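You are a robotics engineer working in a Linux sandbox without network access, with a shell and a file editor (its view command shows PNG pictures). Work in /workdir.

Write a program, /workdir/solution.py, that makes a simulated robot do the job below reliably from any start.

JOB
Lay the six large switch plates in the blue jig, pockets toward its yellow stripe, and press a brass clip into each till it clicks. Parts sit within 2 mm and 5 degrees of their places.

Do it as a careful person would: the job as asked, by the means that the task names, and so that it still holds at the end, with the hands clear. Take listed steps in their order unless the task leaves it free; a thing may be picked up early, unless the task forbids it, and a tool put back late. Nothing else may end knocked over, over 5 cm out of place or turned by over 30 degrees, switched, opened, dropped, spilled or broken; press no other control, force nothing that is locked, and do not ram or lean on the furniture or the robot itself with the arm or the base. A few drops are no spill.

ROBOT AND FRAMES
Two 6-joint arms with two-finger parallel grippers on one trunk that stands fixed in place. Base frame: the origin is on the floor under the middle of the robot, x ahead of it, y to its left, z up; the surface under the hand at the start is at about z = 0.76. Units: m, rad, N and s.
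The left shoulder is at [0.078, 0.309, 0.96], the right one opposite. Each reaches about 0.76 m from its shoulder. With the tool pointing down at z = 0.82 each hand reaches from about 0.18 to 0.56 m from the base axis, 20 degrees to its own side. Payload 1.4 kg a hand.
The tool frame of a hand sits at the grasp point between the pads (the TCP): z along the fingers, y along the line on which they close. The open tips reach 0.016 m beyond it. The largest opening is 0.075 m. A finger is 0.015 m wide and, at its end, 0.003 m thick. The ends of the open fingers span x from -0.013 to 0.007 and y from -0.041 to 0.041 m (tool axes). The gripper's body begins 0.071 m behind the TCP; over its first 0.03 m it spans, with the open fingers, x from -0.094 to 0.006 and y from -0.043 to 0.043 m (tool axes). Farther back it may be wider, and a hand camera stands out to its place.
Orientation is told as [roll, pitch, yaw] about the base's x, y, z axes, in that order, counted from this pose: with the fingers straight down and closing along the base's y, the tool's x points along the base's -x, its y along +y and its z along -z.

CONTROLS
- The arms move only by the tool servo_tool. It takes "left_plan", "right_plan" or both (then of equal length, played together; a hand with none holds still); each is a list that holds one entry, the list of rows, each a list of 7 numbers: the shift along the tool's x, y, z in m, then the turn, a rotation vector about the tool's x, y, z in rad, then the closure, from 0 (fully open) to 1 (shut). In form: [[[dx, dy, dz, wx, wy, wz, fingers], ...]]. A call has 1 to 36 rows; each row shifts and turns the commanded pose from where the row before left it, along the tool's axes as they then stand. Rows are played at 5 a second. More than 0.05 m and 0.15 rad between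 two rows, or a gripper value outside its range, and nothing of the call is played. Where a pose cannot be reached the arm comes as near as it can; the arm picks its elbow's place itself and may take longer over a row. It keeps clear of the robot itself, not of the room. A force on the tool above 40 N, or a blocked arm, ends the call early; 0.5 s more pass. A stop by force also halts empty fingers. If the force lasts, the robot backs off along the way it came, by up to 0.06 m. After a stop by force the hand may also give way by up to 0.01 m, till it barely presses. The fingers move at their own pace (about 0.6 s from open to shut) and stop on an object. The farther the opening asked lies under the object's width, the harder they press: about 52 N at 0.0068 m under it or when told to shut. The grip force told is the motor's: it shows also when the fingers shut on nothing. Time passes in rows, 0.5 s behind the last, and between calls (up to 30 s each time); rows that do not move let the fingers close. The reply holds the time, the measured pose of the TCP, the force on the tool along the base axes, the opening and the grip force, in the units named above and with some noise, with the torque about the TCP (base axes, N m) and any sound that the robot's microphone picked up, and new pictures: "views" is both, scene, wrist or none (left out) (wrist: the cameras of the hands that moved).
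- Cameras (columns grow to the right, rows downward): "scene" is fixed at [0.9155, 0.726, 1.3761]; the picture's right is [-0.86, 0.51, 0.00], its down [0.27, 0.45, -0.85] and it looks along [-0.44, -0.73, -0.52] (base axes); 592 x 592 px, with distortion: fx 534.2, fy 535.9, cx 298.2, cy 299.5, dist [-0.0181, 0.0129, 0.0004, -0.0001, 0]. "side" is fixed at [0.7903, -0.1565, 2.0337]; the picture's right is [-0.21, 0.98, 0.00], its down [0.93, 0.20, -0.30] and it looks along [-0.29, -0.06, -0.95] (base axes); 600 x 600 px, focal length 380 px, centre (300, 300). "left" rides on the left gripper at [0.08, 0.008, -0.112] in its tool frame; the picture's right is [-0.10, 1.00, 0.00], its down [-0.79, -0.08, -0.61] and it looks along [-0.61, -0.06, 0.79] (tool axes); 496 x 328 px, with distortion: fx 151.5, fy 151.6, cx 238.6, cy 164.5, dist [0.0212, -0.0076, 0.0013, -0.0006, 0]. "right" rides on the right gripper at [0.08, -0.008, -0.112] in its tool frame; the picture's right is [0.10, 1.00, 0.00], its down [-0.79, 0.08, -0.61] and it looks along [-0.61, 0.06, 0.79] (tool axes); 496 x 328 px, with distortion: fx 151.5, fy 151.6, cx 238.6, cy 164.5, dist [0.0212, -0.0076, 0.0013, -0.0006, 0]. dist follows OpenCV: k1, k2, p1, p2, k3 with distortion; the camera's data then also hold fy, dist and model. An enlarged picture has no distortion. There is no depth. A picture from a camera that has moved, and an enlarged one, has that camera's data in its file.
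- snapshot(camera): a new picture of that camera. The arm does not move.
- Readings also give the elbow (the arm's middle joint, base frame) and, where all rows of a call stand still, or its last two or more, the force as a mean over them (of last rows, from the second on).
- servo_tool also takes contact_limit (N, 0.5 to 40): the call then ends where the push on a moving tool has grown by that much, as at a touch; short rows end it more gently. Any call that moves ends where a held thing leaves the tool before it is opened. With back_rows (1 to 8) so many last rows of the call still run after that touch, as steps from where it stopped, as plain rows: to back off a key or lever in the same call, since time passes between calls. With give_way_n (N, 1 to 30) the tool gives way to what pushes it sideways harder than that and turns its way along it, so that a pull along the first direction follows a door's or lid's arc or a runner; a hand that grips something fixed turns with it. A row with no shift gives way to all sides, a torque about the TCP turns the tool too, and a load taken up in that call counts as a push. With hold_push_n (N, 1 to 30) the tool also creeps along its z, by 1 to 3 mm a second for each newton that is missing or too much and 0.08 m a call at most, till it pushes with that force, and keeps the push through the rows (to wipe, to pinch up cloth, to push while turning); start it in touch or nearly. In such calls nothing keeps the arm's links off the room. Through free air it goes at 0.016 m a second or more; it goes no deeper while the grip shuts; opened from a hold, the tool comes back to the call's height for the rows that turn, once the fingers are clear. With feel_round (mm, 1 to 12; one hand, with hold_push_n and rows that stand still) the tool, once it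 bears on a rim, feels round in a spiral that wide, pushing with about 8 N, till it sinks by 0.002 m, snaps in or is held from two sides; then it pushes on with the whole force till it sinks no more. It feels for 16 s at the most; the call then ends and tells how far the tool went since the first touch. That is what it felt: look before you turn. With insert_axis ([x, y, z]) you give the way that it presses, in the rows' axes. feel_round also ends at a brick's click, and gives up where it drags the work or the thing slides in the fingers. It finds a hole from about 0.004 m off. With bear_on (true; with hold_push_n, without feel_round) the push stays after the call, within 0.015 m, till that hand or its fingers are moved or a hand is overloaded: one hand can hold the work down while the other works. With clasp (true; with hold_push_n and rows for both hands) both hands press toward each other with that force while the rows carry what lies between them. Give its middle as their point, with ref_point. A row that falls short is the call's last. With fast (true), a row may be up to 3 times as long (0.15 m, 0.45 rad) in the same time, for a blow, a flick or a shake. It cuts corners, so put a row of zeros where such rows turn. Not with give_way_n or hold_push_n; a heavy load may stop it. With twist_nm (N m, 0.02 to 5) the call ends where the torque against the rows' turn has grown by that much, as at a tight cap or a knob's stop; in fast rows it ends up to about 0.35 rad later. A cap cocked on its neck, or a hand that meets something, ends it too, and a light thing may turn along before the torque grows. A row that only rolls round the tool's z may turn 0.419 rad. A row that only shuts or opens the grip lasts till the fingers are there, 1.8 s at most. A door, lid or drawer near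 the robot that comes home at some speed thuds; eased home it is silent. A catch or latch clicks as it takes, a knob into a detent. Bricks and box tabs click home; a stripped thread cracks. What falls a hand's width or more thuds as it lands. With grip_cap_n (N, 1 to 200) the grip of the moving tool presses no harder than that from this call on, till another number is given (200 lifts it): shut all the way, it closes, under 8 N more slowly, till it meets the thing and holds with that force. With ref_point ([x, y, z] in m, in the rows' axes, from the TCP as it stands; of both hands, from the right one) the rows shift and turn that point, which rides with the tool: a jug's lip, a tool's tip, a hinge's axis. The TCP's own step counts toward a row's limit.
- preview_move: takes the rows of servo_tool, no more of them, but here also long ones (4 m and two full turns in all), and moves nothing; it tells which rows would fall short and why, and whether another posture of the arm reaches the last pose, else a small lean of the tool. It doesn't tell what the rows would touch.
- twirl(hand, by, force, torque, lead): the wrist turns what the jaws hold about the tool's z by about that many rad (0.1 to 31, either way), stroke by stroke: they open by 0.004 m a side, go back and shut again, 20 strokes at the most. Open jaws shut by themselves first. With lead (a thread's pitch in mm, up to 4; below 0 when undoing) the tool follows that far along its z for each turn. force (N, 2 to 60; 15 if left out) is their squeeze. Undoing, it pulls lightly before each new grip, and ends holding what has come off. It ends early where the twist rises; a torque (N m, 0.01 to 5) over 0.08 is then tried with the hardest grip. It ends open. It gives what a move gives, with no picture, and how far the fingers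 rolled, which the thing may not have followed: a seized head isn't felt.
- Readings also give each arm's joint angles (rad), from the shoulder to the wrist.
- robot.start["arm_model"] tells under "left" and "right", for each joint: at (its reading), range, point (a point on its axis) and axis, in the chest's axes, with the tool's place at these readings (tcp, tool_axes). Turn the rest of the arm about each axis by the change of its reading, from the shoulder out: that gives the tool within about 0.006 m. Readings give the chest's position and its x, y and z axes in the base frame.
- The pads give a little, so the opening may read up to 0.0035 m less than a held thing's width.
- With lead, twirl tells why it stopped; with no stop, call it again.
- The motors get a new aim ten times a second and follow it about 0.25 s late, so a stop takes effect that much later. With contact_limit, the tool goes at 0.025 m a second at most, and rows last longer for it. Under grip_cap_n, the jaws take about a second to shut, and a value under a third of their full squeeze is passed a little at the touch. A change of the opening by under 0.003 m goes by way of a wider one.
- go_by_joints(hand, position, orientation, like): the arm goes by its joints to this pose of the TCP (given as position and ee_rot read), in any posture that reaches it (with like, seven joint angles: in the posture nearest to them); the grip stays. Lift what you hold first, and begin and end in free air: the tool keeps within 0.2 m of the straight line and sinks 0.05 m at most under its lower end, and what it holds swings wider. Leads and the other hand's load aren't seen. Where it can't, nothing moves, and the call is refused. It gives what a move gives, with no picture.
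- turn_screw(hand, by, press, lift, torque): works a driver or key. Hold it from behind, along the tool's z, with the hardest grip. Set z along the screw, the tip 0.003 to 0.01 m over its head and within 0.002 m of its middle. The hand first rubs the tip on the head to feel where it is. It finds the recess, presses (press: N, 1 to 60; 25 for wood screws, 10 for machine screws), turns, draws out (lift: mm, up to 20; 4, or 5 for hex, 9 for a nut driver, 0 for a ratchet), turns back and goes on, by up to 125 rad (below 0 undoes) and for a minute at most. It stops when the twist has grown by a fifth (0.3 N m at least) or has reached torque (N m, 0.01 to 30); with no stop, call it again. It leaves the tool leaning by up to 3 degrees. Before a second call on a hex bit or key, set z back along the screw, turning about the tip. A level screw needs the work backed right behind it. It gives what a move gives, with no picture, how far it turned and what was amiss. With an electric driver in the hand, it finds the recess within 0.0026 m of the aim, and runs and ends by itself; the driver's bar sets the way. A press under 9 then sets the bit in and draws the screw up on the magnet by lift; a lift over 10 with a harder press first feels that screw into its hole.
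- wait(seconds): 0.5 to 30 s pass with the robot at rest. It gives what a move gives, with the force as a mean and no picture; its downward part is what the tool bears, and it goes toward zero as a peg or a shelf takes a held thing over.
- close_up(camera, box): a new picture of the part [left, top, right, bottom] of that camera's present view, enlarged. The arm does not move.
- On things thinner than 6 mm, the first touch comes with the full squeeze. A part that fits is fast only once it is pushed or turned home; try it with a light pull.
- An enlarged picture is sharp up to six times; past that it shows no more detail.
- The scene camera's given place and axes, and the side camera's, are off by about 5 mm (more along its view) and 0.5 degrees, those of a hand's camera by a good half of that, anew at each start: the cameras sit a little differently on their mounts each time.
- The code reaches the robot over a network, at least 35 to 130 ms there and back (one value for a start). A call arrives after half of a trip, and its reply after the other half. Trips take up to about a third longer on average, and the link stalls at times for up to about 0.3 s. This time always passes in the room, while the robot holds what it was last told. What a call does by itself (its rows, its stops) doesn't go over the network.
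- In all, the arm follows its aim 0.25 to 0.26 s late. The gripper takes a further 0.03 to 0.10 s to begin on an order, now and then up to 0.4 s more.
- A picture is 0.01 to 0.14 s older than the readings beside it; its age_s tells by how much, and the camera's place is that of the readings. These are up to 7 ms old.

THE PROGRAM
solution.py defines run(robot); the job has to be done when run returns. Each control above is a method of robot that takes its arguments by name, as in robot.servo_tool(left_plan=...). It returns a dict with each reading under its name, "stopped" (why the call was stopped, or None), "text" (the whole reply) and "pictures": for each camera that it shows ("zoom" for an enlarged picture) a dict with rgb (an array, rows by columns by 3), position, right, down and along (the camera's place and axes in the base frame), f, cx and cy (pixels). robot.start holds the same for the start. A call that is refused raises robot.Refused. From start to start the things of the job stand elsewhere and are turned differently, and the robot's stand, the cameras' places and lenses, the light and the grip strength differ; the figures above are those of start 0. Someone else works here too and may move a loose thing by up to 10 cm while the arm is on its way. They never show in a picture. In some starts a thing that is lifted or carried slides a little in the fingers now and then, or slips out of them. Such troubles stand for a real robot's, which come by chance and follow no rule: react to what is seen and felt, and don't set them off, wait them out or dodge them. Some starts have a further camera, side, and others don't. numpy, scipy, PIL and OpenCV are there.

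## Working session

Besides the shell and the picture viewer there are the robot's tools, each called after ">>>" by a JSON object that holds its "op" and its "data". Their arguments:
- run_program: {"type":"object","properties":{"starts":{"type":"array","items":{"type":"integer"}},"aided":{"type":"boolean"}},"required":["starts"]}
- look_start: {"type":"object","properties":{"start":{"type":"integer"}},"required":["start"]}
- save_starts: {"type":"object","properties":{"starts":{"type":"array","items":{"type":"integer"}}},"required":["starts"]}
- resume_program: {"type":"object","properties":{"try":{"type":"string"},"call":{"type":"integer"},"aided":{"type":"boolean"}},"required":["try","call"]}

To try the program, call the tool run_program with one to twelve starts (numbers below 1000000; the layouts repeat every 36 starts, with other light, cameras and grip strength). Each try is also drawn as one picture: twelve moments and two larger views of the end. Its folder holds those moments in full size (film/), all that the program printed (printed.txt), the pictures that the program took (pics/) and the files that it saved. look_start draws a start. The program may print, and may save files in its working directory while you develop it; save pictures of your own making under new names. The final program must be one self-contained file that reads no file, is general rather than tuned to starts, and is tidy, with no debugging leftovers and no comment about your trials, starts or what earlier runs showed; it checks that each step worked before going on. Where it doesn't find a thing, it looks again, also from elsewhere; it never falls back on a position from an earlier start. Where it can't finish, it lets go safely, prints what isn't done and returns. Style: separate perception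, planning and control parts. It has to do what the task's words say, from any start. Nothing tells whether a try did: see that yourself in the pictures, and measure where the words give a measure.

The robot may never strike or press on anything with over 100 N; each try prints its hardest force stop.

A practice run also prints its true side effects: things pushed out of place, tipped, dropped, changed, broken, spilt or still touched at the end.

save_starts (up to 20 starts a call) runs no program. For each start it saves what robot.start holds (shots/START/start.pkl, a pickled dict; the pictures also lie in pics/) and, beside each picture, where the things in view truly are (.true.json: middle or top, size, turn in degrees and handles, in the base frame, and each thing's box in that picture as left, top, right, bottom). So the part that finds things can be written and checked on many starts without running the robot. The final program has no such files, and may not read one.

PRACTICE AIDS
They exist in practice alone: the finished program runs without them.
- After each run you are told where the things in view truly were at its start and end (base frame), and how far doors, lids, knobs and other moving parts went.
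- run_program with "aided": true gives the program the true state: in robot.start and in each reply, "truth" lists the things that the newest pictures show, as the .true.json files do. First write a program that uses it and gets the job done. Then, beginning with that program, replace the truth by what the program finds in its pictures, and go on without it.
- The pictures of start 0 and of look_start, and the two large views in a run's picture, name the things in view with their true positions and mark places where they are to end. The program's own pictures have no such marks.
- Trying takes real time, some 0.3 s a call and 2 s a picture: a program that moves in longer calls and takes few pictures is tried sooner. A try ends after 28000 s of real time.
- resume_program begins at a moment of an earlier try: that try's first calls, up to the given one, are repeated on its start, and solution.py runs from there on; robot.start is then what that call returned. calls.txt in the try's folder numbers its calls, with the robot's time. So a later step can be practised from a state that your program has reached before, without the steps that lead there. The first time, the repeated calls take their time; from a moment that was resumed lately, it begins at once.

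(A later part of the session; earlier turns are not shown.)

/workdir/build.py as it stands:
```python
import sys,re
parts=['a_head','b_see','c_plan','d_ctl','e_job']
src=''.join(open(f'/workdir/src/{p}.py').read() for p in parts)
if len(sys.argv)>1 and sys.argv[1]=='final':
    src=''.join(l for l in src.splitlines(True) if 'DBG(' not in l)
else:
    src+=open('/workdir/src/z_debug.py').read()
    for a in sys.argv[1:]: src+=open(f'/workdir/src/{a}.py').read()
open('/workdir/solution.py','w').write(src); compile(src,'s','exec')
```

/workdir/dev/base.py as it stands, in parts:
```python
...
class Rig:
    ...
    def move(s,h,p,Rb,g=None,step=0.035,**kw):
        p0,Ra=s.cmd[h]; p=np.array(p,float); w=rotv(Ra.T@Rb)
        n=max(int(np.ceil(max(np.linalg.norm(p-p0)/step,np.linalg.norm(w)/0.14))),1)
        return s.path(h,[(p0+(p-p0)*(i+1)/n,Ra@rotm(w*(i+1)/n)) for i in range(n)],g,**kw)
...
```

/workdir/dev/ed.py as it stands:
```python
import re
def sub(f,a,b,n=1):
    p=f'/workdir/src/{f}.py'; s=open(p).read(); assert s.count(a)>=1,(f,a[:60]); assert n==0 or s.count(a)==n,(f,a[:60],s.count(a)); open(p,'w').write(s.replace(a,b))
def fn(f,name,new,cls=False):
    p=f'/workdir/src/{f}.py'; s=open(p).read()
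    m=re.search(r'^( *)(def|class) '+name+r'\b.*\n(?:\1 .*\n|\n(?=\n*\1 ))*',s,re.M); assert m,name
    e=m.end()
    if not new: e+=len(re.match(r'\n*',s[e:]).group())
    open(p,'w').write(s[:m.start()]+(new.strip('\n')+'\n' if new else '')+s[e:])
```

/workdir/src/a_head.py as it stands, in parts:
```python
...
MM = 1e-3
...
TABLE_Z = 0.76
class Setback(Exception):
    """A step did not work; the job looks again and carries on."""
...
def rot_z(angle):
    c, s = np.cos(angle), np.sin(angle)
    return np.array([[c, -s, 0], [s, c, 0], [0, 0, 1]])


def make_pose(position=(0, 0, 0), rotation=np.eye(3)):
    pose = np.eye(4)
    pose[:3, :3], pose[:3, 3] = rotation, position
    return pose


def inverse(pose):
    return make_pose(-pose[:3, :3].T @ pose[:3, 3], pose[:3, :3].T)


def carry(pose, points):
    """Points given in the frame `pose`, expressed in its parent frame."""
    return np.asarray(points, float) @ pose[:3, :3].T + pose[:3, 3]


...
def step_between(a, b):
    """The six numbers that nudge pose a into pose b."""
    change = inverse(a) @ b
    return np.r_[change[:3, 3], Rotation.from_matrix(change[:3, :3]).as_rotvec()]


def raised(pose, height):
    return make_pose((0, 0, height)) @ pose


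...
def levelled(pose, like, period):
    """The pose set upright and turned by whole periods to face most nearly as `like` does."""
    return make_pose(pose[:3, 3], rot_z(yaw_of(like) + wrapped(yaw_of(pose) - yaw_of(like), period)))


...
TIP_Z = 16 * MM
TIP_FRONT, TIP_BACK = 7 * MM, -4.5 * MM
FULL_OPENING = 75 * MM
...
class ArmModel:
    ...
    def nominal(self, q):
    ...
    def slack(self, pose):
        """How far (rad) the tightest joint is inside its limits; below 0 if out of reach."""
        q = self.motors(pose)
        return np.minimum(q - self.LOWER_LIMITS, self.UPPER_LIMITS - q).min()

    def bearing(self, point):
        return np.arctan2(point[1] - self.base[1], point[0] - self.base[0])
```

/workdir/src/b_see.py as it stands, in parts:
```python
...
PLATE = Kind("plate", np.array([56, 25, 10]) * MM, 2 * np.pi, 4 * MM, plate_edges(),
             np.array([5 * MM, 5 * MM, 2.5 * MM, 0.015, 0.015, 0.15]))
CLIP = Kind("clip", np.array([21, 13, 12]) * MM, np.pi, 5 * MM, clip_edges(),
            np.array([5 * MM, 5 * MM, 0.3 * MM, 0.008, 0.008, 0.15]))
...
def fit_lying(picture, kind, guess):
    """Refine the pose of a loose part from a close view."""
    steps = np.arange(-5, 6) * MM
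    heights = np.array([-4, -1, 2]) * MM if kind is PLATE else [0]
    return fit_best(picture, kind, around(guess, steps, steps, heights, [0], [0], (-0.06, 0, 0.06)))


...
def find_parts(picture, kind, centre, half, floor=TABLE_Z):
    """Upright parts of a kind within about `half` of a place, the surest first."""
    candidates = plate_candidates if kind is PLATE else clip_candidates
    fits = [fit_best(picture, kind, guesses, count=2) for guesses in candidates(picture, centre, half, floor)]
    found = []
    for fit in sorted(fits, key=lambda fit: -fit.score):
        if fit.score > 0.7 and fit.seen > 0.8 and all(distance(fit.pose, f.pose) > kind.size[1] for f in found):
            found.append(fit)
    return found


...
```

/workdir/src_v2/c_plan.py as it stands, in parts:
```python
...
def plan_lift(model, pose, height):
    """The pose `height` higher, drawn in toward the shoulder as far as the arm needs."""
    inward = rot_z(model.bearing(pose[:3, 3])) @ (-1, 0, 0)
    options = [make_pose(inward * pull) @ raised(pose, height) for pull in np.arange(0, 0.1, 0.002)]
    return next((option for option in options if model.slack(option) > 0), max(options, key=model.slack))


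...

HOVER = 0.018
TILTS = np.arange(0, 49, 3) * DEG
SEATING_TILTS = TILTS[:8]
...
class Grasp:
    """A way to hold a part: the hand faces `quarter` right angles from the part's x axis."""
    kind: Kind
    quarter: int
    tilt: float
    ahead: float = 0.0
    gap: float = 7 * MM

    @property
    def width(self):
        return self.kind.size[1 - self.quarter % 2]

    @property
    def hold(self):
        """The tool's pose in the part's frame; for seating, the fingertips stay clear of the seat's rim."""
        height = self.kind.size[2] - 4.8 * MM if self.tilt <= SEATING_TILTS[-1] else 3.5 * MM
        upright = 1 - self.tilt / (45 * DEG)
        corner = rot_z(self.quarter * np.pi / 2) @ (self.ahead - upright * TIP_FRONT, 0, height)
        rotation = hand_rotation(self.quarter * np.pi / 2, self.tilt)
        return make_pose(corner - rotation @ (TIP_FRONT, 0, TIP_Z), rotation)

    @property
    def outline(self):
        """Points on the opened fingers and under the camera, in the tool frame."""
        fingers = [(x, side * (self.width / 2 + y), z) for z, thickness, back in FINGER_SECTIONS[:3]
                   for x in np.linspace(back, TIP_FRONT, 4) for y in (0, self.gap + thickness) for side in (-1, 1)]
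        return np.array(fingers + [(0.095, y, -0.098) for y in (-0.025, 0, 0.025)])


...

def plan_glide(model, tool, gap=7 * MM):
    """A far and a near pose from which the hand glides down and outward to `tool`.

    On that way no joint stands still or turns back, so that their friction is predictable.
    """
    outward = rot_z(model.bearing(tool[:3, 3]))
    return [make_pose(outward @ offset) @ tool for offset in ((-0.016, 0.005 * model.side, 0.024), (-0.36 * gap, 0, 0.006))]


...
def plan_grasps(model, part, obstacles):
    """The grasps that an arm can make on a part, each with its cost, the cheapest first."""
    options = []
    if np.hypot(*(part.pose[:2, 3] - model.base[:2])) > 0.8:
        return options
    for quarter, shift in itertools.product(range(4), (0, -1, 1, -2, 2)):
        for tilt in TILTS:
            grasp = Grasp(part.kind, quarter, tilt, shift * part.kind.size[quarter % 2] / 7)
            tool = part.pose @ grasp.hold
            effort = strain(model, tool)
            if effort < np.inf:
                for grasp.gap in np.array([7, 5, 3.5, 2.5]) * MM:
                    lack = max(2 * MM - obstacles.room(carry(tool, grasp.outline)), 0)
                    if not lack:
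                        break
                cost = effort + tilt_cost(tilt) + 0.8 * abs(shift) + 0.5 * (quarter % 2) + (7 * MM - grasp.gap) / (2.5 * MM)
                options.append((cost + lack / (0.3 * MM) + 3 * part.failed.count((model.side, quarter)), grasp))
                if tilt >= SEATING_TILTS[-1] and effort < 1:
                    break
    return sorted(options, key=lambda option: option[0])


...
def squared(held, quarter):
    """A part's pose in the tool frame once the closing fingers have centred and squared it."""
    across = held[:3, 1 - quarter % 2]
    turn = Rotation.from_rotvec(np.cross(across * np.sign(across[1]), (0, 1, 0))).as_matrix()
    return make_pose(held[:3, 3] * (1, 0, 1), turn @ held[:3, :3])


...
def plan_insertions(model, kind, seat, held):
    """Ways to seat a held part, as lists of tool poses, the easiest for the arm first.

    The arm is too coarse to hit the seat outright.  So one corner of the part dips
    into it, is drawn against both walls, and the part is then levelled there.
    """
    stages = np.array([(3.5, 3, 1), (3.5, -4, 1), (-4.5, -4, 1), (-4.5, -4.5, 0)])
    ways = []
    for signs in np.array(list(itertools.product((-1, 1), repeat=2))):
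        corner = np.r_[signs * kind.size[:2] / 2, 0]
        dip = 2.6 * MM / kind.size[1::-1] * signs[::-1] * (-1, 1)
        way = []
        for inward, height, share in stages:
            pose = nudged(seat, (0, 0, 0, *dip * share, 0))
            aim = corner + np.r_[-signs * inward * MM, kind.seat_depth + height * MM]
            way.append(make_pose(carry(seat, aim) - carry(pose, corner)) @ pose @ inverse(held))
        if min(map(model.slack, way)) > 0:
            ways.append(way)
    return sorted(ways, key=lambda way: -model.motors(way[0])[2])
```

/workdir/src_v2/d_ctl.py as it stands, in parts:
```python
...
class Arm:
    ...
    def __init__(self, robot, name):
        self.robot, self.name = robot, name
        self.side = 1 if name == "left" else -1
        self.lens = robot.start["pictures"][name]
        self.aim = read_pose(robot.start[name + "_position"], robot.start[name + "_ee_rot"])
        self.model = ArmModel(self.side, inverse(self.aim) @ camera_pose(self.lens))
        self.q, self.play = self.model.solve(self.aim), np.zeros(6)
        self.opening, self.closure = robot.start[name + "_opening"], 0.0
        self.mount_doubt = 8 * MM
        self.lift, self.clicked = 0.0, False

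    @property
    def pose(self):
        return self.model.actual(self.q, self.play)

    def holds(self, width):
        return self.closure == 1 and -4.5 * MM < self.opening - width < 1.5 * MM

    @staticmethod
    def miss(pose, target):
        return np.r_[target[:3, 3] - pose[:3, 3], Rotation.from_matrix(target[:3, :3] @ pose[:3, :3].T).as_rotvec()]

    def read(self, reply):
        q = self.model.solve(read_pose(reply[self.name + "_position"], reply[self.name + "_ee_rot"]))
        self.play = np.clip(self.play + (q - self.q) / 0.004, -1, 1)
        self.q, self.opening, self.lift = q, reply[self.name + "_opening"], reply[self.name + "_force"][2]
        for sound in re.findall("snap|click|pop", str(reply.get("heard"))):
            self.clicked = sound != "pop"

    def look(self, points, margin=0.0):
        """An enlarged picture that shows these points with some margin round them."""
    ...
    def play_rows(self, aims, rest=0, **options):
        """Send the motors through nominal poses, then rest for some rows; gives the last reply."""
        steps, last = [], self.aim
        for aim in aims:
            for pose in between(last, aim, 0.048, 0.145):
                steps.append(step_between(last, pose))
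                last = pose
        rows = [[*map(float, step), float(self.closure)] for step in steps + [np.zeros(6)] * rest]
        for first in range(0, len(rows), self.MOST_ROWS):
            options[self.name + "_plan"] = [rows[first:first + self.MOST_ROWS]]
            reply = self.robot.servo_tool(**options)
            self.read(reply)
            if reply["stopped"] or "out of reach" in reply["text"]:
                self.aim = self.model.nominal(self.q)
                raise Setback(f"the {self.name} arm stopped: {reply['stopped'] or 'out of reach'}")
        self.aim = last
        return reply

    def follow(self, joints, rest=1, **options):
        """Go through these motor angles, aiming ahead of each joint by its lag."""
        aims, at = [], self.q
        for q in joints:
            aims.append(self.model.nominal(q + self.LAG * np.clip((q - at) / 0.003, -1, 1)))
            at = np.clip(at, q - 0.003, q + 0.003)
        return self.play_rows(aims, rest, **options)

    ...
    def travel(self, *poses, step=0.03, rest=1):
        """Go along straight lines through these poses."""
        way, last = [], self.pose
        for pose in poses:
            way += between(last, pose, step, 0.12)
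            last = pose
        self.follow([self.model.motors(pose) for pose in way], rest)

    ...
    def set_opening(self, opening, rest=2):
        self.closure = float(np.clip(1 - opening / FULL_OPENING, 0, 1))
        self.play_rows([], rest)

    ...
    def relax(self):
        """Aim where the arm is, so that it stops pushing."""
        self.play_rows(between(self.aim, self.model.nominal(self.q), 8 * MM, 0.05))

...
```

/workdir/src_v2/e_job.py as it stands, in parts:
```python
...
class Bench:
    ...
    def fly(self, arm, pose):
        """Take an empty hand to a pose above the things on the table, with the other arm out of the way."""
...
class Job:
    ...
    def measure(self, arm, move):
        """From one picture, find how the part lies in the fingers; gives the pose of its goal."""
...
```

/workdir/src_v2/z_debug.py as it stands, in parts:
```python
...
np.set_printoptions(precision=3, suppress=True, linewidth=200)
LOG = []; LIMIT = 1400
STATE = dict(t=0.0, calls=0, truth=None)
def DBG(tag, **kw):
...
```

```bash
cd /workdir && cat src/e_job.py
```

```text
# ======================================================================
# The job
# ======================================================================

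class Bench:
    """What is known of the work place, and the moves of the empty hands that find it out."""

    # Views for calibration: place along the jig toward the arm's side, span, tilt, turn, roll.
    CALIBRATION_VIEWS = ((0.04, 0.30, 0, 0.5, 0.0), (0.05, 0.25, 0, -0.6, 0.15), (0.0, 0.26, 0.5, 0.0, 0.0),
                         (-0.08, 0.25, 0.6, 0.3, 0.0), (-0.03, 0.24, 0.1, 0.9, -0.2), (0.05, 0.22, 0, 1.4, 0.0),
                         (0.06, 0.21, 0, 0.6, 0.0))

    def __init__(self, robot):
        self.arms = [Arm(robot, "left"), Arm(robot, "right")]
        self.calibration = Calibration([arm.model for arm in self.arms])
        self.clutter = Clutter()
        self.loose = []
        self.seated = {PLATE: set(), CLIP: set()}

    @property
    def jig(self):
        return self.calibration.jig

    def obstacles(self, but=None):
        boxes = [(raised(self.jig, -JIG_SIZE[2]), JIG_SIZE)]
        boxes += [(self.jig @ seat_pose(kind, slot), kind.size) for kind in self.seated for slot in self.seated[kind]]
        return Obstacles(boxes + [(part.pose, part.kind.size) for part in self.loose if part is not but])

    def park(self, arm):
        if np.abs(arm.q - park_joints(arm.side)).max() > 0.1:
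            arm.rise(0.08)
            arm.swing(park_joints(arm.side))

    def fly(self, arm, pose):
        """Take an empty hand to a pose above the things on the table, with the other arm out of the way."""
        for other in self.arms:
            if other is not arm:
                self.park(other)
        q = arm.model.motors(pose)
        for clearance in (0.04, 0.06, 0.09, 0.12):
            arm.rise(clearance)
            way = [arm.model.actual(arm.q + (q - arm.q) * share) for share in np.linspace(0.1, 0.9, 9)]
            if min(lowest_point(arm.model, step) for step in way) > 0.034:
                break
        arm.swing(q)

    def find_jig(self, arm):
        for x, y in ((0.42, 0.0), (0.42, 0.12), (0.42, -0.12), (0.55, 0.0), (0.34, 0.0)):
            point = np.array([x, y, TABLE_Z])
            pose = plan_view(arm.model, point, 0.34, turn=0.3 * arm.side, clearance=0.12)
            if pose is not None:
                self.fly(arm, pose)
                picture = arm.look([point], 0.22)
                fit = find_jig(picture)
                DBG('findjig', picture=picture, fit=fit, edges=jig_edges())
                if fit:
                    self.calibration.add_jig(arm.model, arm.q, arm.play, picture, fit.pose)
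                    self.calibration.solve([arm.model])
                    return
        raise Setback("the jig is not to be seen")

    def view_jig(self, arm):
        known = len(self.calibration.jig_views[arm.model]) > 2
        picture = arm.look(carry(self.jig, JIG_CORNERS), 0.015 if known else 0.05)
        fit = fit_jig(picture, self.jig)
        DBG('jig', picture=picture, fit=fit, edges=jig_edges())
        if fit.score > 0.8 and fit.seen > 0.4:
            self.calibration.add_jig(arm.model, arm.q, arm.play, picture, fit.pose)
            self.calibration.solve([arm.model])

    def view_fingertips(self, arm):
        """Look at the fingertips with the jig's blue face behind them."""
        for along, back in ((0.04, 0.008), (0.02, 0.0), (0.05, 0.016), (0.0, 0.008)):
            point = carry(self.jig, (-back, along * arm.side, 0))
            poses = [view_pose(arm.model, point, yaw_of(self.jig), tilt, 0.195, 30 * DEG) for tilt in (0, 0.15, 0.3)]
            self.fly(arm, next((pose for pose in poses if arm.model.slack(pose) > 0.02), poses[-1]))
            self.view_jig(arm)
            views = []
            for opening in (0.02, 0.062):
                arm.set_opening(opening, rest=4)
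                picture = arm.look(carry(arm.pose, fingertip_points(arm.opening)), 0.012)
                pixels = find_fingertips(picture, self.jig)
                DBG('tips', picture=picture, pixels=pixels, opening=arm.opening, name=arm.name)
                if pixels is not None:
                    views.append((arm.opening, picture, pixels))
            if len(views) == 2:
                for view in views:
                    self.calibration.add_tips(arm.model, *view)
                self.calibration.solve([arm.model])
                if np.abs(self.calibration.misses(arm.model, self.jig)[-2:]).max() < 4:
                    arm.mount_doubt = 0.4 * MM
                    return
                self.calibration.tip_views[arm.model].clear()
        raise Setback(f"the {arm.name} camera does not show its fingertips")

    def touch_jig(self, arm):
        """Rest the fingertips on the jig on both sides of a slot, to learn how far they reach."""
        rest = self.jig @ make_pose((0, 1.5 * SLOT_PITCH * arm.side, TIP_Z), hand_rotation(0))
        if strain(arm.model, rest) > 4:
            return
        arm.closure = 1 - (SLOT_PITCH - 3 * MM) / FULL_OPENING
        self.fly(arm, plan_lift(arm.model, rest, 0.045))
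        arm.approach(raised(rest, 3 * MM), 3 * MM)
        arm.travel(raised(rest, -6 * MM), step=2 * MM)
        picture = arm.look(carry(rest, [(0, 0, TIP_Z)]), 0.07)
        fit = track_jig(picture, self.jig, ())
        DBG('touch', picture=picture, fit=fit, edges=jig_edges(), tip=carry(inverse(fit.pose) @ arm.pose, (0, 0, TIP_Z)), by_model=carry(inverse(self.jig) @ arm.pose, (0, 0, TIP_Z)), lift=arm.lift)
        if fit.score > 0.8 and arm.pose[2, 3] > rest[2, 3] - 4 * MM:
            self.calibration.add_jig(arm.model, arm.q, arm.play, picture, fit.pose)
            self.calibration.add_touch(arm.model, picture, fit.pose)
        arm.closure = 0.0
        arm.rise(0.04)

    def calibrate(self):
        """Learn the jig's place, and where each hand and its camera truly are."""
        for arm in self.arms:
            self.find_jig(arm)
            for number, (along, span, tilt, turn, roll) in enumerate(self.CALIBRATION_VIEWS):
                if number == 3:
                    self.view_fingertips(arm)
                point = carry(self.jig, (0, along * arm.side, 0))
                pose = plan_view(arm.model, point, span, tilt, turn * arm.side, roll * arm.side)
                if pose is not None:
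                    self.fly(arm, pose)
                    self.view_jig(arm)
            self.touch_jig(arm)
            self.calibration.solve(self.calibration.models[:self.arms.index(arm) + 1])
        DBG('cal', jig=self.jig, errors=[a.model.errors for a in self.arms], misses=[[round(float(abs(x).max()), 1) for x in self.calibration.misses(a.model, self.jig)] for a in self.arms])

    def examine(self, arm, point, span, margin, half, **view):
        """Look at the table within `half` of a point and bring the list of loose parts up to date."""
        pose = plan_view(arm.model, point, span, **view)
        if pose is None:
            return []
        arm.closure = 0.0
        self.fly(arm, pose)
        picture = arm.look([point], margin)
        seen = []
        for kind in (PLATE, CLIP):
            if len(self.seated[kind]) < len(SLOTS):
                for fit in find_parts(picture, kind, point[:2], half):
                    if (np.abs(carry(inverse(self.jig), fit.pose[:3, 3])[:2]) > JIG_SIZE[:2] / 2).any():
                        seen.append(self.note(kind, fit.pose))
        self.clutter.add(picture, [carry(part.pose, part.kind.corners) for part in seen])
        DBG('examine', picture=picture, point=point, fits=[dict(kind=p.kind.name, pose=p.pose, score=0, seen=0) for p in seen])
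        return seen

    def note(self, kind, pose):
        """The loose part at this pose, newly listed if it was not known."""
        part = next((p for p in self.loose if p.kind is kind and distance(p.pose, pose) < kind.size[1]), None)
        if part is None:
            part = Part(kind, pose)
            self.loose.append(part)
        part.pose = levelled(pose, part.pose, kind.period)
        return part

    def missing(self, kind):
        return len(SLOTS) - len(self.seated[kind]) - sum(part.kind is kind for part in self.loose)

    def survey(self, shift=0.0):
        for arm in reversed(self.arms):
            for point in survey_points(arm.model, shift):
                self.examine(arm, point, 0.30, 0.09, 0.14)

    def search(self, kind, place, attempt, everywhere):
        """Look for missing parts, first round a place and then everywhere."""
        nearby = [place + rot_z(attempt + angle) @ (out, 0, 0)
                  for out, angle in ((0, 0), (0.075, 0), (0.075, np.pi / 2), (0.075, np.pi), (0.075, -np.pi / 2))]
        views = [(min(self.arms, key=lambda arm: np.linalg.norm(place - arm.model.base)), point) for point in nearby]
        views += [(arm, point) for arm in self.arms for point in survey_points(arm.model, (attempt + 1) % 3 - 1) if everywhere]
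        for arm, point in views:
            self.examine(arm, point, 0.30, 0.09, 0.14, turn=0.3 * (attempt % 3 - 1))
            if self.missing(kind) <= 0:
                return


class Job:
    """The moves that handle the parts."""

    CARRY_HEIGHT = {PLATE: 0.03, CLIP: 0.036}

    def __init__(self, robot):
        self.bench = Bench(robot)
        self.arm_of = {arm.model: arm for arm in self.bench.arms}
        self.last_place = None

    def plan(self, kind):
        bench = self.bench
        slots = [slot for slot in SLOTS if slot not in bench.seated[kind] and (kind is PLATE or slot in bench.seated[PLATE])]
        grasps = {part: {model: plan_grasps(model, part, bench.obstacles(but=part)) for model in self.arm_of}
                  for part in bench.loose if part.kind is kind}
        return plan_move(list(self.arm_of), grasps, slots, bench.jig, free_spots(kind, bench.obstacles(), bench.clutter))

    def confirm(self, arm, part):
        """Look closely at a part; tells whether it and its neighbours lie as they were known."""
        bench, before, count = self.bench, part.pose, len(self.bench.loose)
        self.last_place = np.r_[before[:2, 3], TABLE_Z]
        if part not in bench.examine(arm, self.last_place, 0.22, 0.055, 0.05, angle=20 * DEG):
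            bench.loose.remove(part)
            raise Setback(f"a {part.kind.name} is no longer where it was")
        change = step_between(before, part.pose)
        return count == len(bench.loose) and np.abs(change[:2]).max() < 6 * MM and abs(change[5]) < 0.15

    def pick(self, arm, move):
        """Take hold of a part."""
        part, grasp, kind = move.part, move.grasp, move.part.kind
        arm.closure = 1 - (grasp.width + 2 * grasp.gap) / FULL_OPENING
        hover = plan_glide(arm.model, part.pose @ grasp.hold)[0]
        self.bench.fly(arm, plan_lift(arm.model, hover, 0.025))
        arm.travel(hover, step=8 * MM)
        picture = arm.look(carry(part.pose, kind.corners), 0.008)
        steps = np.arange(-3, 4) * MM
        fit = fit_best(picture, kind, around(part.pose, steps, steps, [0], [0], [0], (-0.06, 0, 0.06)), count=2)
        DBG('hover', picture=picture, fit=fit, kind=kind, was=part.pose)
        if fit.score < 0.5:
            raise Setback(f"the {kind.name} is not under the hand")
        part.pose = levelled(fit.pose, part.pose, kind.period)
        self.grip(arm, move, 2.5 * MM if move.slot is None else 0.9 * MM)

    def grip(self, arm, move, tolerance, higher=0.0):
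        """Bring the fingers down beside a part, to within `tolerance` of the right height, and close them."""
        part, grasp = move.part, move.grasp
        sideways = min(grasp.gap / 2, 2.5 * MM)
        tool = raised(part.pose @ grasp.hold, higher)
        if arm.approach(tool, (sideways, sideways, tolerance), grasp.gap, 5)[0] > 2:
            raise Setback(f"the fingers do not get down beside the {part.kind.name}")
        move.held = squared(inverse(arm.pose) @ part.pose, grasp.quarter)
        arm.set_opening(0, rest=3)
        DBG('grip', miss=arm.miss(arm.pose, tool), opening=arm.opening, width=grasp.width, z=part.pose[2, 3])
        if not arm.holds(grasp.width):
            raise Setback(f"the fingers did not close on the {part.kind.name}")

    def release(self, arm, width):
        arm.relax()
        arm.set_opening(width + 7 * MM)
        arm.travel(backed_off(arm.pose, HOVER), step=5 * MM, rest=0)

    def measure(self, arm, move):
        """From one picture, find how the part lies in the fingers; gives the pose of its goal."""
        bench, kind, goal = self.bench, move.part.kind, move.goal
        if not arm.holds(move.grasp.width):
            raise Setback(f"the {kind.name} has left the fingers")
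        frame = goal if move.slot is None else bench.jig @ slot_pose(move.slot)
        picture = arm.look(np.r_[carry(frame, PLATE.corners), carry(arm.pose @ move.held, kind.corners)], 0.018)
        fit = fit_held(picture, kind, arm.pose @ move.held, move.grasp.quarter)
        DBG('held', picture=picture, fit=fit, kind=kind, was=arm.pose @ move.held, tool=arm.pose)
        move.held = inverse(arm.pose) @ fit.pose
        if move.slot is not None:
            jig = track_jig(picture, bench.jig, bench.seated[PLATE], [carry(fit.pose, kind.corners)])
            DBG('track', picture=picture, fit=jig, edges=jig_edges(bench.seated[PLATE]), was=bench.jig)
            goal = jig.pose @ inverse(bench.jig) @ goal
        return goal

    def bring(self, arm, move):
        """Carry the held part to a place over its goal."""
        height = TABLE_Z + self.CARRY_HEIGHT[move.part.kind] - move.goal[2, 3]
        arm.travel(*plan_carry(arm.model, arm.pose, move.goal @ inverse(move.held), height))

    def put_down(self, arm, move):
        self.bring(arm, move)
        tool = self.measure(arm, move) @ inverse(move.held)
        arm.approach(raised(tool, 3 * MM), 5 * MM)
        arm.travel(raised(tool, -3 * MM), step=2 * MM)
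        move.part.pose = levelled(make_pose((*(arm.pose @ move.held)[:2, 3], TABLE_Z), move.goal[:3, :3]), move.goal, 2 * np.pi)
        self.bench.loose.append(move.part)
        self.release(arm, move.grasp.width)

    def put_aside(self, arm, move):
        """Put the held part on a free spot, to take hold of it anew."""
        bench, kind = self.bench, move.part.kind
        arm.relax()
        arm.travel(plan_lift(arm.model, arm.pose, 0.015), step=5 * MM)
        spots = free_spots(kind, bench.obstacles(), bench.clutter)
        goal = plan_spot(arm.model, arm.pose, inverse(move.held), spots, upright_holds([arm.model], kind), arm.pose[:3, 3])
        if goal is not None:
            move.goal, move.slot = goal, None
            self.put_down(arm, move)

    def insert(self, arm, move):
        """Work the held part into its seat."""
        kind = move.part.kind
        self.bring(arm, move)
        for attempt in range(4):
            seat = self.measure(arm, move)
            ways = plan_insertions(arm.model, kind, seat, move.held)
            if not ways:
                break
            way = ways[attempt // 2 % len(ways)]
            _, trim = arm.approach(way[0], (1.3 * MM, 1.3 * MM, 1.5 * MM))
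            arm.travel(*[trim @ pose for pose in way[1:]], step=2.5 * MM)
            seat = self.measure(arm, move)
            off = step_between(seat, arm.pose @ move.held)
            DBG('inserted', kind=kind, off=off * 1e3, attempt=attempt, lift=arm.lift, clicked=arm.clicked, slot=move.slot)
            if arm.clicked or np.abs(off[:2]).max() < 1.5 * MM and off[2] < kind.seat_depth - 1.2 * MM:
                move.part.pose = seat
                return
            arm.relax()
            arm.travel(plan_lift(arm.model, arm.pose, 0.008), plan_glide(arm.model, way[0])[0], step=4 * MM)
        raise Setback(f"the {kind.name} does not go into its seat")

    def press_home(self, arm, move):
        """Push the clip down ever harder until it clicks; if it does not, hold it higher and push again."""
        for higher in (1 * MM, 1.5 * MM, None):
            arm.relax()
            start = arm.aim
            for depth in np.arange(10, 35, 6) * MM:
                if arm.clicked or arm.lift > 30:
                    break
                arm.press(start, depth)
                DBG('press', depth=depth, lift=arm.lift, z=arm.pose[2, 3], clicked=arm.clicked)
            if arm.clicked:
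                return
            if higher:
                self.release(arm, move.grasp.width + 7 * MM)
                self.grip(arm, move, 0.7 * MM, higher)
        raise Setback("the clip did not click")

    def inspect(self, arm, kind, slot):
        """Tell whether the part under the hand sits in its seat."""
        bench = self.bench
        arm.closure = 0.0
        arm.travel(plan_lift(arm.model, arm.pose, 0.02))
        picture = arm.look(carry(bench.jig @ slot_pose(slot), PLATE.corners), 0.02)
        seat = seat_pose(kind, slot)
        jig = track_jig(picture, bench.jig, bench.seated[PLATE], [carry(bench.jig @ seat, kind.corners)])
        fit = fit_part(picture, kind, jig.pose @ seat, np.r_[2 * MM, 2 * MM, 1 * MM, 0.08, 0.05, 0.05])
        off = step_between(jig.pose @ seat, fit.pose)
        DBG('inspect', picture=picture, fit=fit, kind=kind, off=off * 1e3, slot=slot)
        return fit.score > 0.55 and (np.abs(off) < (2 * MM, 2 * MM, 2.5 * MM, 0.06, 0.035, 0.06)).all()

    def make(self, move):
        bench, arm, part, grasp = self.bench, self.arm_of[move.model], move.part, move.grasp
        kind = part.kind
        DBG('move', kind=kind, arm=arm.name, grasp=(grasp.quarter, grasp.tilt, grasp.ahead, grasp.gap), cost=move.cost, slot=move.slot, pose=part.pose, goal=move.goal)
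        part.failed.append((arm.side, grasp.quarter))
        self.pick(arm, move)
        bench.loose.remove(part)
        arm.clicked = False
        try:
            if move.slot is None:
                part.failed.clear()
                return self.put_down(arm, move)
            self.insert(arm, move)
            if kind is CLIP:
                self.press_home(arm, move)
        except Setback:
            if arm.holds(grasp.width):
                self.put_aside(arm, move)
            raise
        finally:
            self.last_place = np.r_[(arm.pose @ move.held)[:2, 3], TABLE_Z]
        self.release(arm, grasp.width)
        if not self.inspect(arm, kind, move.slot) and kind is PLATE:
            raise Setback(f"the {kind.name} does not sit in its seat")
        if kind is CLIP and not arm.clicked:
            raise Setback("the clip came loose again")
        bench.seated[kind].add(move.slot)

    def recover(self):
        for arm in self.bench.arms:
            if arm.closure > 0:
                self.release(arm, arm.opening)
                arm.closure = 0.0
                arm.rise(0.04)

    def place_all(self, kind):
        bench, searches = self.bench, 0
        for _ in range(30):
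            if len(bench.seated[kind]) == len(SLOTS if kind is PLATE else bench.seated[PLATE]):
                return
            try:
                move = self.plan(kind)
                if bench.missing(kind) > 0 and self.last_place is not None:
                    place, self.last_place = self.last_place, None
                    bench.search(kind, place, searches, False)
                elif move is None:
                    if searches == 1:
                        return
                    bench.search(kind, bench.jig[:3, 3], searches, True)
                    searches += 1
                elif self.confirm(self.arm_of[move.model], move.part):
                    self.make(move)
                    self.last_place = None
            except Setback as setback:
                DBG('setback', text=str(setback))
                print(f"Setback: {setback}.")
                self.recover()

    def work(self):
        self.bench.calibrate()
        self.bench.survey()
        for kind in (PLATE, CLIP):
            self.place_all(kind)
        for arm in self.bench.arms:
            self.bench.park(arm)


def run(robot):
    job = Job(robot)
    job.work()
    print({kind.name: sorted(slots) for kind, slots in job.bench.seated.items()})
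```

```bash
cd /workdir && cat > /tmp/e1.py <<'EOF'
exec(open('/workdir/dev/ed.py').read())
# ---- planning
sub('c_plan','(-0.36 * gap, 0, 0.006))]','(-0.4 * gap, 0, 0.009))]')
sub('c_plan','''                for grasp.gap in np.array([7, 5, 3.5, 2.5]) * MM:''','''                for grasp.gap in GAPS:''')
sub('c_plan','''(7 * MM - grasp.gap) / (2.5 * MM)''','''(GAPS[0] - grasp.gap) / (3 * MM)''')
sub('c_plan','''HOVER = 0.018
''','''GAPS = np.array([8, 6, 4.5, 3.5, 2.5]) * MM
''')
sub('c_plan','gap: float = 7 * MM','gap: float = GAPS[0]')
sub('c_plan','def plan_glide(model, tool, gap=7 * MM):','def plan_glide(model, tool, gap=GAPS[0]):')
fn('c_plan','backed_off','')
sub('c_plan','''    stages = np.array([(3.5, 3, 1), (3.5, -4, 1), (-4.5, -4, 1), (-4.5, -4.5, 0)])''','''    stages = np.array([(4.5, 4, 1), (4.5, -9, 1), (-9, -9, 1), (-9, -9, 0.25), (-2, -10, 0)])''')
sub('c_plan','dip = 2.6 * MM','dip = 3.2 * MM')
sub('c_plan','''        if min(map(model.slack, way)) > 0:''','''        if model.slack(way[0]) > 0 and min(map(model.slack, way)) > -0.04:''')
# ---- control
sub('d_ctl','''        self.lift, self.clicked = 0.0, False
''','''        self.trim = np.zeros(3)
        self.lift, self.clicked = 0.0, False
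''')
sub('d_ctl','''                self.aim = self.model.nominal(self.q)
''','''                self.aim, self.trim = self.model.nominal(self.q), np.zeros(3)
''')
sub('d_ctl','''        for q in joints:
''','''        for q in np.clip(joints, self.model.LOWER_LIMITS, self.model.UPPER_LIMITS):
''')
fn('d_ctl','miss','''
    @property
    def fingertips(self):
        corners = [(x, side * (self.opening / 2 + 1.5 * MM), TIP_Z) for x in (TIP_FRONT, TIP_BACK) for side in (-1, 1)]
        return carry(self.pose, corners)
''')
sub('d_ctl','''    @staticmethod
    @property''','''    @property''')
fn('d_ctl','approach','''
    def set_trim(self, trim):
        """Shift all further aims by so much."""
        trim = np.clip(trim, -7 * MM, 7 * MM)
        self.aim, self.trim = make_pose(self.trim - trim) @ self.aim, trim

    def correct(self, target):
        """Learn from what the hand has missed a pose by."""
        self.set_trim(self.trim + 0.8 * (target - self.pose)[:3, 3])

    def approach(self, target, tolerance, gap=GAPS[0], tries=4):
        """Glide to a pose, again and again until the hand is within `tolerance`; tells whether it is within twice that."""
        far, near = plan_glide(self.model, target, gap)
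        trim = self.trim
        for attempt in range(tries):
            if attempt:
                self.correct(target)
            self.travel(*[near] * (attempt > 0), far, near, target, step=5 * MM)
            DBG('approach', name=self.name, miss=rot_z(-self.model.bearing(target[:3, 3])) @ (target - self.pose)[:3, 3], attempt=attempt, q=self.q, trim=self.trim)
            miss = np.abs((target - self.pose)[:3, 3] / tolerance).max()
            if miss < 1:
                break
        if miss > 2:
            self.set_trim(trim)
        return miss < 2
''')
# ---- job
fn('e_job','pick','''
    def pick(self, arm, move):
        """Take hold of a part."""
        part, grasp, kind = move.part, move.grasp, move.part.kind
        arm.closure = 1 - (grasp.width + 2 * grasp.gap) / FULL_OPENING
        hover = plan_glide(arm.model, part.pose @ grasp.hold)[0]
        self.bench.fly(arm, plan_lift(arm.model, plan_glide(arm.model, hover)[0], 5 * MM))
        arm.travel(hover, step=6 * MM)
        DBG('hovermiss', name=arm.name, miss=rot_z(-arm.model.bearing(hover[:3, 3])) @ (hover - arm.pose)[:3, 3], trim=arm.trim)
        arm.correct(hover)
        picture = arm.look(carry(part.pose, kind.corners), 0.01)
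        fit = fit_lying(picture, kind, part.pose)
        DBG('hover', picture=picture, fit=fit, kind=kind, was=part.pose)
        if fit.score < 0.5:
            raise Setback(f"the {kind.name} is not under the hand")
        part.pose = levelled(fit.pose, part.pose, kind.period)
        rise = self.feel_floor(arm, move)
        if kind is CLIP:
            sight = part.pose[:3, 3] - picture.pose[:3, 3]
            part.pose = make_pose(sight * rise / sight[2]) @ part.pose
        self.grip(arm, move, 2 * MM if move.slot is None else 0.9 * MM)

    def feel_floor(self, arm, move):
        """Rest the open fingers beside a part; gives how much higher than expected it stands."""
        part, grasp = move.part, move.grasp
        tool = part.pose @ grasp.hold
        self.reach(arm, grasp, tool, 3 * MM)
        height = arm.fingertips[:, 2].min() - part.pose[2, 3]
        arm.travel(raised(tool, -height - 8 * MM), step=3 * MM)
        rise = arm.fingertips[:, 2].min() - part.pose[2, 3]
        DBG('floor', kind=part.kind, rise=rise, z=part.pose[2, 3], lift=arm.lift, q=arm.q, name=arm.name, tilt=grasp.tilt, picture=arm.look(carry(part.pose, part.kind.corners), 0.01), tool=arm.pose, pose=part.pose, tips=arm.fingertips)
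        arm.travel(plan_glide(arm.model, tool, grasp.gap)[1], step=6 * MM, rest=0)
        if rise > 4.5 * MM:
            raise Setback(f"something is in the way beside the {part.kind.name}")
        return rise

    def reach(self, arm, grasp, tool, tolerance):
        """Bring the open fingers down beside a part, to within `tolerance` of the right height."""
        sideways = min(grasp.gap / 2, 2.5 * MM)
        if not arm.approach(tool, (sideways, sideways, tolerance), grasp.gap, 5):
            raise Setback(f"the fingers do not get down beside the {grasp.kind.name}")
''')
fn('e_job','grip','''
    def grip(self, arm, move, tolerance, higher=0.0):
        part, grasp = move.part, move.grasp
        self.reach(arm, grasp, raised(part.pose @ grasp.hold, higher), tolerance)
        move.held = squared(inverse(arm.pose) @ part.pose, grasp.quarter)
        arm.set_opening(0, rest=3)
        DBG('grip', miss=(raised(part.pose @ grasp.hold, higher) - arm.pose)[:3, 3], opening=arm.opening, width=grasp.width, z=part.pose[2, 3])
        if not arm.holds(grasp.width):
            raise Setback(f"the fingers did not close on the {part.kind.name}")
''')
fn('e_job','release','''
    def release(self, arm, width, gap=6 * MM):
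        arm.relax()
        arm.set_opening(width + 2 * gap)
        arm.travel(*plan_glide(arm.model, arm.pose, gap / 2)[::-1], step=5 * MM, rest=0)
''')
sub('e_job','def measure(self, arm, move):','def measure(self, arm, move, thorough=True):')
sub('e_job','move.grasp.quarter)\n        DBG(\'held\'','move.grasp.quarter, thorough)\n        DBG(\'held\'')
sub('e_job','''            _, trim = arm.approach(way[0], (1.3 * MM, 1.3 * MM, 1.5 * MM))
            arm.travel(*[trim @ pose for pose in way[1:]], step=2.5 * MM)
            seat = self.measure(arm, move)
''','''            arm.approach(way[0], (1.5 * MM, 1.5 * MM, 2 * MM))
            for stage in way[1:]:
                arm.travel(stage, step=2.5 * MM)
                DBG('stage', off=step_between(seat, arm.pose @ move.held) * 1e3, want=step_between(seat, stage @ move.held) * 1e3, lift=arm.lift)
            seat = self.measure(arm, move, thorough=False)
''')
sub('e_job','''            if arm.clicked or np.abs(off[:2]).max() < 1.5 * MM and off[2] < kind.seat_depth - 1.2 * MM:
                move.part.pose = seat
                return
            arm.relax()
''','''            move.part.pose = seat
            if np.abs(off[:2]).max() < self.SEAT_SLACK[kind] and off[2] < kind.seat_depth - 1.2 * MM:
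                return
            arm.relax()
            if arm.clicked:
                return
''')
sub('e_job','''    CARRY_HEIGHT = {PLATE: 0.03, CLIP: 0.036}
''','''    CARRY_HEIGHT = {PLATE: 0.03, CLIP: 0.036}
    SEAT_SLACK = {PLATE: 1.5 * MM, CLIP: 2.2 * MM}
''')
sub('e_job','self.release(arm, move.grasp.width + 7 * MM)','self.release(arm, move.grasp.width, move.grasp.gap)')
sub('e_job','''        arm.travel(raised(tool, -3 * MM), step=2 * MM)
''','''        arm.travel(raised(tool, -7 * MM), step=2.5 * MM)
        DBG('putdown', z=(arm.pose @ move.held)[2, 3] - TABLE_Z)
''')
sub('z_debug','LIMIT = 1400','LIMIT = 1500')
sub('b_see','fit.score > 0.7 and fit.seen > 0.8 and','fit.score > (0.75 if kind is PLATE else 0.6) and fit.seen > 0.8 and')
EOF
python3 /tmp/e1.py && python3 build.py && cat dev/det3.py dev/ins.py dev/trace.py dev/show.py
```

```text
exec(open('/workdir/dev/lib.py').read())
JT=pickle.load(open('dev/jigtrue.pkl','rb'))
ims=[]; st={}
for run in sys.argv[1:]:
    L=log(run); s=int(run.split('start')[1])%36; e=[e for e in L if e['tag']=='cal'][0]; J=e['jig']
    W=J@inverse(make_pose((*JT[s],0.772))); cnt={}
    for e in L:
        if e['tag']=='move': break
        if e['tag']=='examine':
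            p=pic(e['picture']); out=[]; bad=0
            for kind,nm in((PLATE,'large'),(CLIP,'brass')):
                tr=[W@make_pose((*t['centre'][:2],0.76),rot_z(t['yaw']*DEG)) for t in TR[s] if nm in t['name']]
                F=find_parts(p,kind,e['point'],0.14); D=st.setdefault(kind.name,dict(tp=[],fp=[],z=[]))
                for i in range(6): cnt.setdefault((nm,i),0)
                for f in F:
                    i=min(range(6),key=lambda i:distance(tr[i],f.pose)); k=tr[i]; ok=distance(k,f.pose)<0.012 and abs(wrapped(yaw_of(f.pose)-yaw_of(k),kind.period))<0.15
                    D['tp' if ok else 'fp'].append(round(f.score,2)); cnt[nm,i]+=ok
                    if not ok: out.append((kind.edges,f.pose)); bad=1
            if bad: ims.append(draw(p,out))
    print(run,[int(v) for v in cnt.values()])
for k,D in st.items(): print(k,len(D['tp']),np.percentile(D['tp'],[0,10,50]),'fp',len(D['fp']),np.array(sorted(D['fp'])[-12:]).tolist())
if ims: mont(ims[:9],'pics/m.png',3,1)
exec(open('/workdir/dev/lib.py').read())
def f(v,n=1): return '['+' '.join(f'{x:.{n}f}' for x in np.ravel(v))+']'
for run in sys.argv[1:]:
    print('\n'+run,end=' ')
    for e in log(run):
        t=e['tag']
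        if t=='move':
            g=e['grasp']; first=None; mv=e
            if e['slot'] is not None: print(f"\n {e['call']} {e['kind'][0]}{e['arm'][0]} q{g[0]} t{g[1]/DEG:.0f} s{e['slot']}",end=' ')
        if t=='held':
            if first is None: first=inverse(e['tool'])@e['was']
            d=step_between(first,inverse(e['tool'])@e['fit']['pose'])
        if t=='inserted': print(('!' if abs(d[2])>1.2e-3 or abs(d[3:]).max()>.06 else '')+f(e['off'][:3],0)+('c' if e['clicked'] else ''),end=' ')
        if t=='inspect': print('insp%.2f'%e['fit']['score'],end=' ')
        if t=='setback' and 'no longer' not in e['text']: print('X:'+e['text'][-24:],end=' ')
exec(open('/workdir/dev/lib.py').read())
run=sys.argv[1]; a=int(sys.argv[2]) if len(sys.argv)>2 else 0; b=int(sys.argv[3]) if len(sys.argv)>3 else 1e9
def f(v,n=1): return '['+' '.join(f'{x:.{n}f}' for x in np.ravel(v))+']'
for e in log(run):
    if not a<=e['call']<=b: continue
    t=e['tag']; p=f"{e['call']}"
    if t=='touch': print(p,'touch tip',f(e['tip']*1e3),'model',f(e['by_model']*1e3),'F',e['lift'],'%.2f'%e['fit']['score'])
    elif t=='cal': print(p,'cal',e['misses'])
    elif t=='move': g=e['grasp']; print(f"\n{p} t{e['t']:.0f} {e['kind']} {e['arm'][0]} q{g[0]} t{g[1]/DEG:.0f} a{g[2]*1e3:.0f} g{g[3]*1e3:.1f} {f(e['pose'][:3,3],3)}>{e['slot'] if e['slot'] is not None else f(e['goal'][:2,3],2)}",end=' ')
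    elif t=='approach': print('a'+f(e['miss']*1e3)+('q%.2f'%e['q'][2] if e['attempt']==0 else ''),end=' ')
    elif t=='hover': print(f"hov {e['fit']['score']:.2f}{f(step_between(e['was'],e['fit']['pose'])[:3]*1e3)}",end=' ')
    elif t=='grip': print(f"grip{f(e['miss'][:3]*1e3)} o{(e['opening']-e['width'])*1e3:.1f}",end=' ')
    elif t=='held': d=step_between(e['was'],e['fit']['pose'])*1e3; print(f"h{e['fit']['score']:.2f}"+(f(d[:3])+f(d[3:],0) if abs(d[:3]).max()>1 or abs(d[3:]).max()>25 else ''),end=' ')
    elif t=='track': d=step_between(e['was'],e['fit']['pose'])*1e3; print((f"j{e['fit']['score']:.2f}"+f(d[:3])+' ') if abs(d[:3]).max()>1.5 or e['fit']['score']<0.8 else '',end='')
    elif t=='inserted': print(f"IN{f(e['off'][:3])}"+('click' if e['clicked'] else ''),end=' ')
    elif t=='press': print(f"p{e['depth']*1e3:.0f}:{e['lift']:.0f}N"+('click' if e['clicked'] else ''),end=' ')
    elif t=='inspect': print(f"insp{e['fit']['score']:.2f}{f(e['off'][:3])}{f(e['off'][3:],0)}",end=' ')
    elif t=='setback': print(f"\n  {p} SETBACK {e['text']}",end=' ')
    elif t=='call' and 'text' in e['r']:
        x=[l for l in e['r']['text'].split('\n') if l and not l.startswith(('left_','right_','chest','t:','left joints','right joints','stops so far')) and 'picture' not in l and e['n']!='close_up']
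        if x: print('<'+p+' '+' '.join(x)[:110]+'>',end=' ')
print()
exec(open('/workdir/dev/lib.py').read())
# usage: show.py run tags first last cols
run=sys.argv[1]; tags=sys.argv[2].split(','); a=int(sys.argv[3]); b=int(sys.argv[4]); cols=int(sys.argv[5]) if len(sys.argv)>5 else 3
ims=[]
K={'plate':PLATE,'clip':CLIP}
for e in log(run):
    if 'picture' in e and (e['tag'] in tags or tags==['all']) and a<=e['call']<=b:
        p=pic(e['picture']); items=[]; t=f"{e['call']} {e['tag']}"
        edges=e['edges'] if 'edges' in e else K[e['kind']].edges if 'kind' in e else None
        for f in ([e['fit']] if e.get('fit') else [])+list(e.get('fits',[])):
            items.append((K[f['kind']].edges if 'kind' in f else edges,f['pose'])); t+=' %.2f/%.2f'%(f['score'],f['seen'])
        ims.append(draw(p,items,1,t+' '+str(e.get('note',''))))
print(len(ims)); mont(ims[:15],'pics/m.png',cols,1)
```

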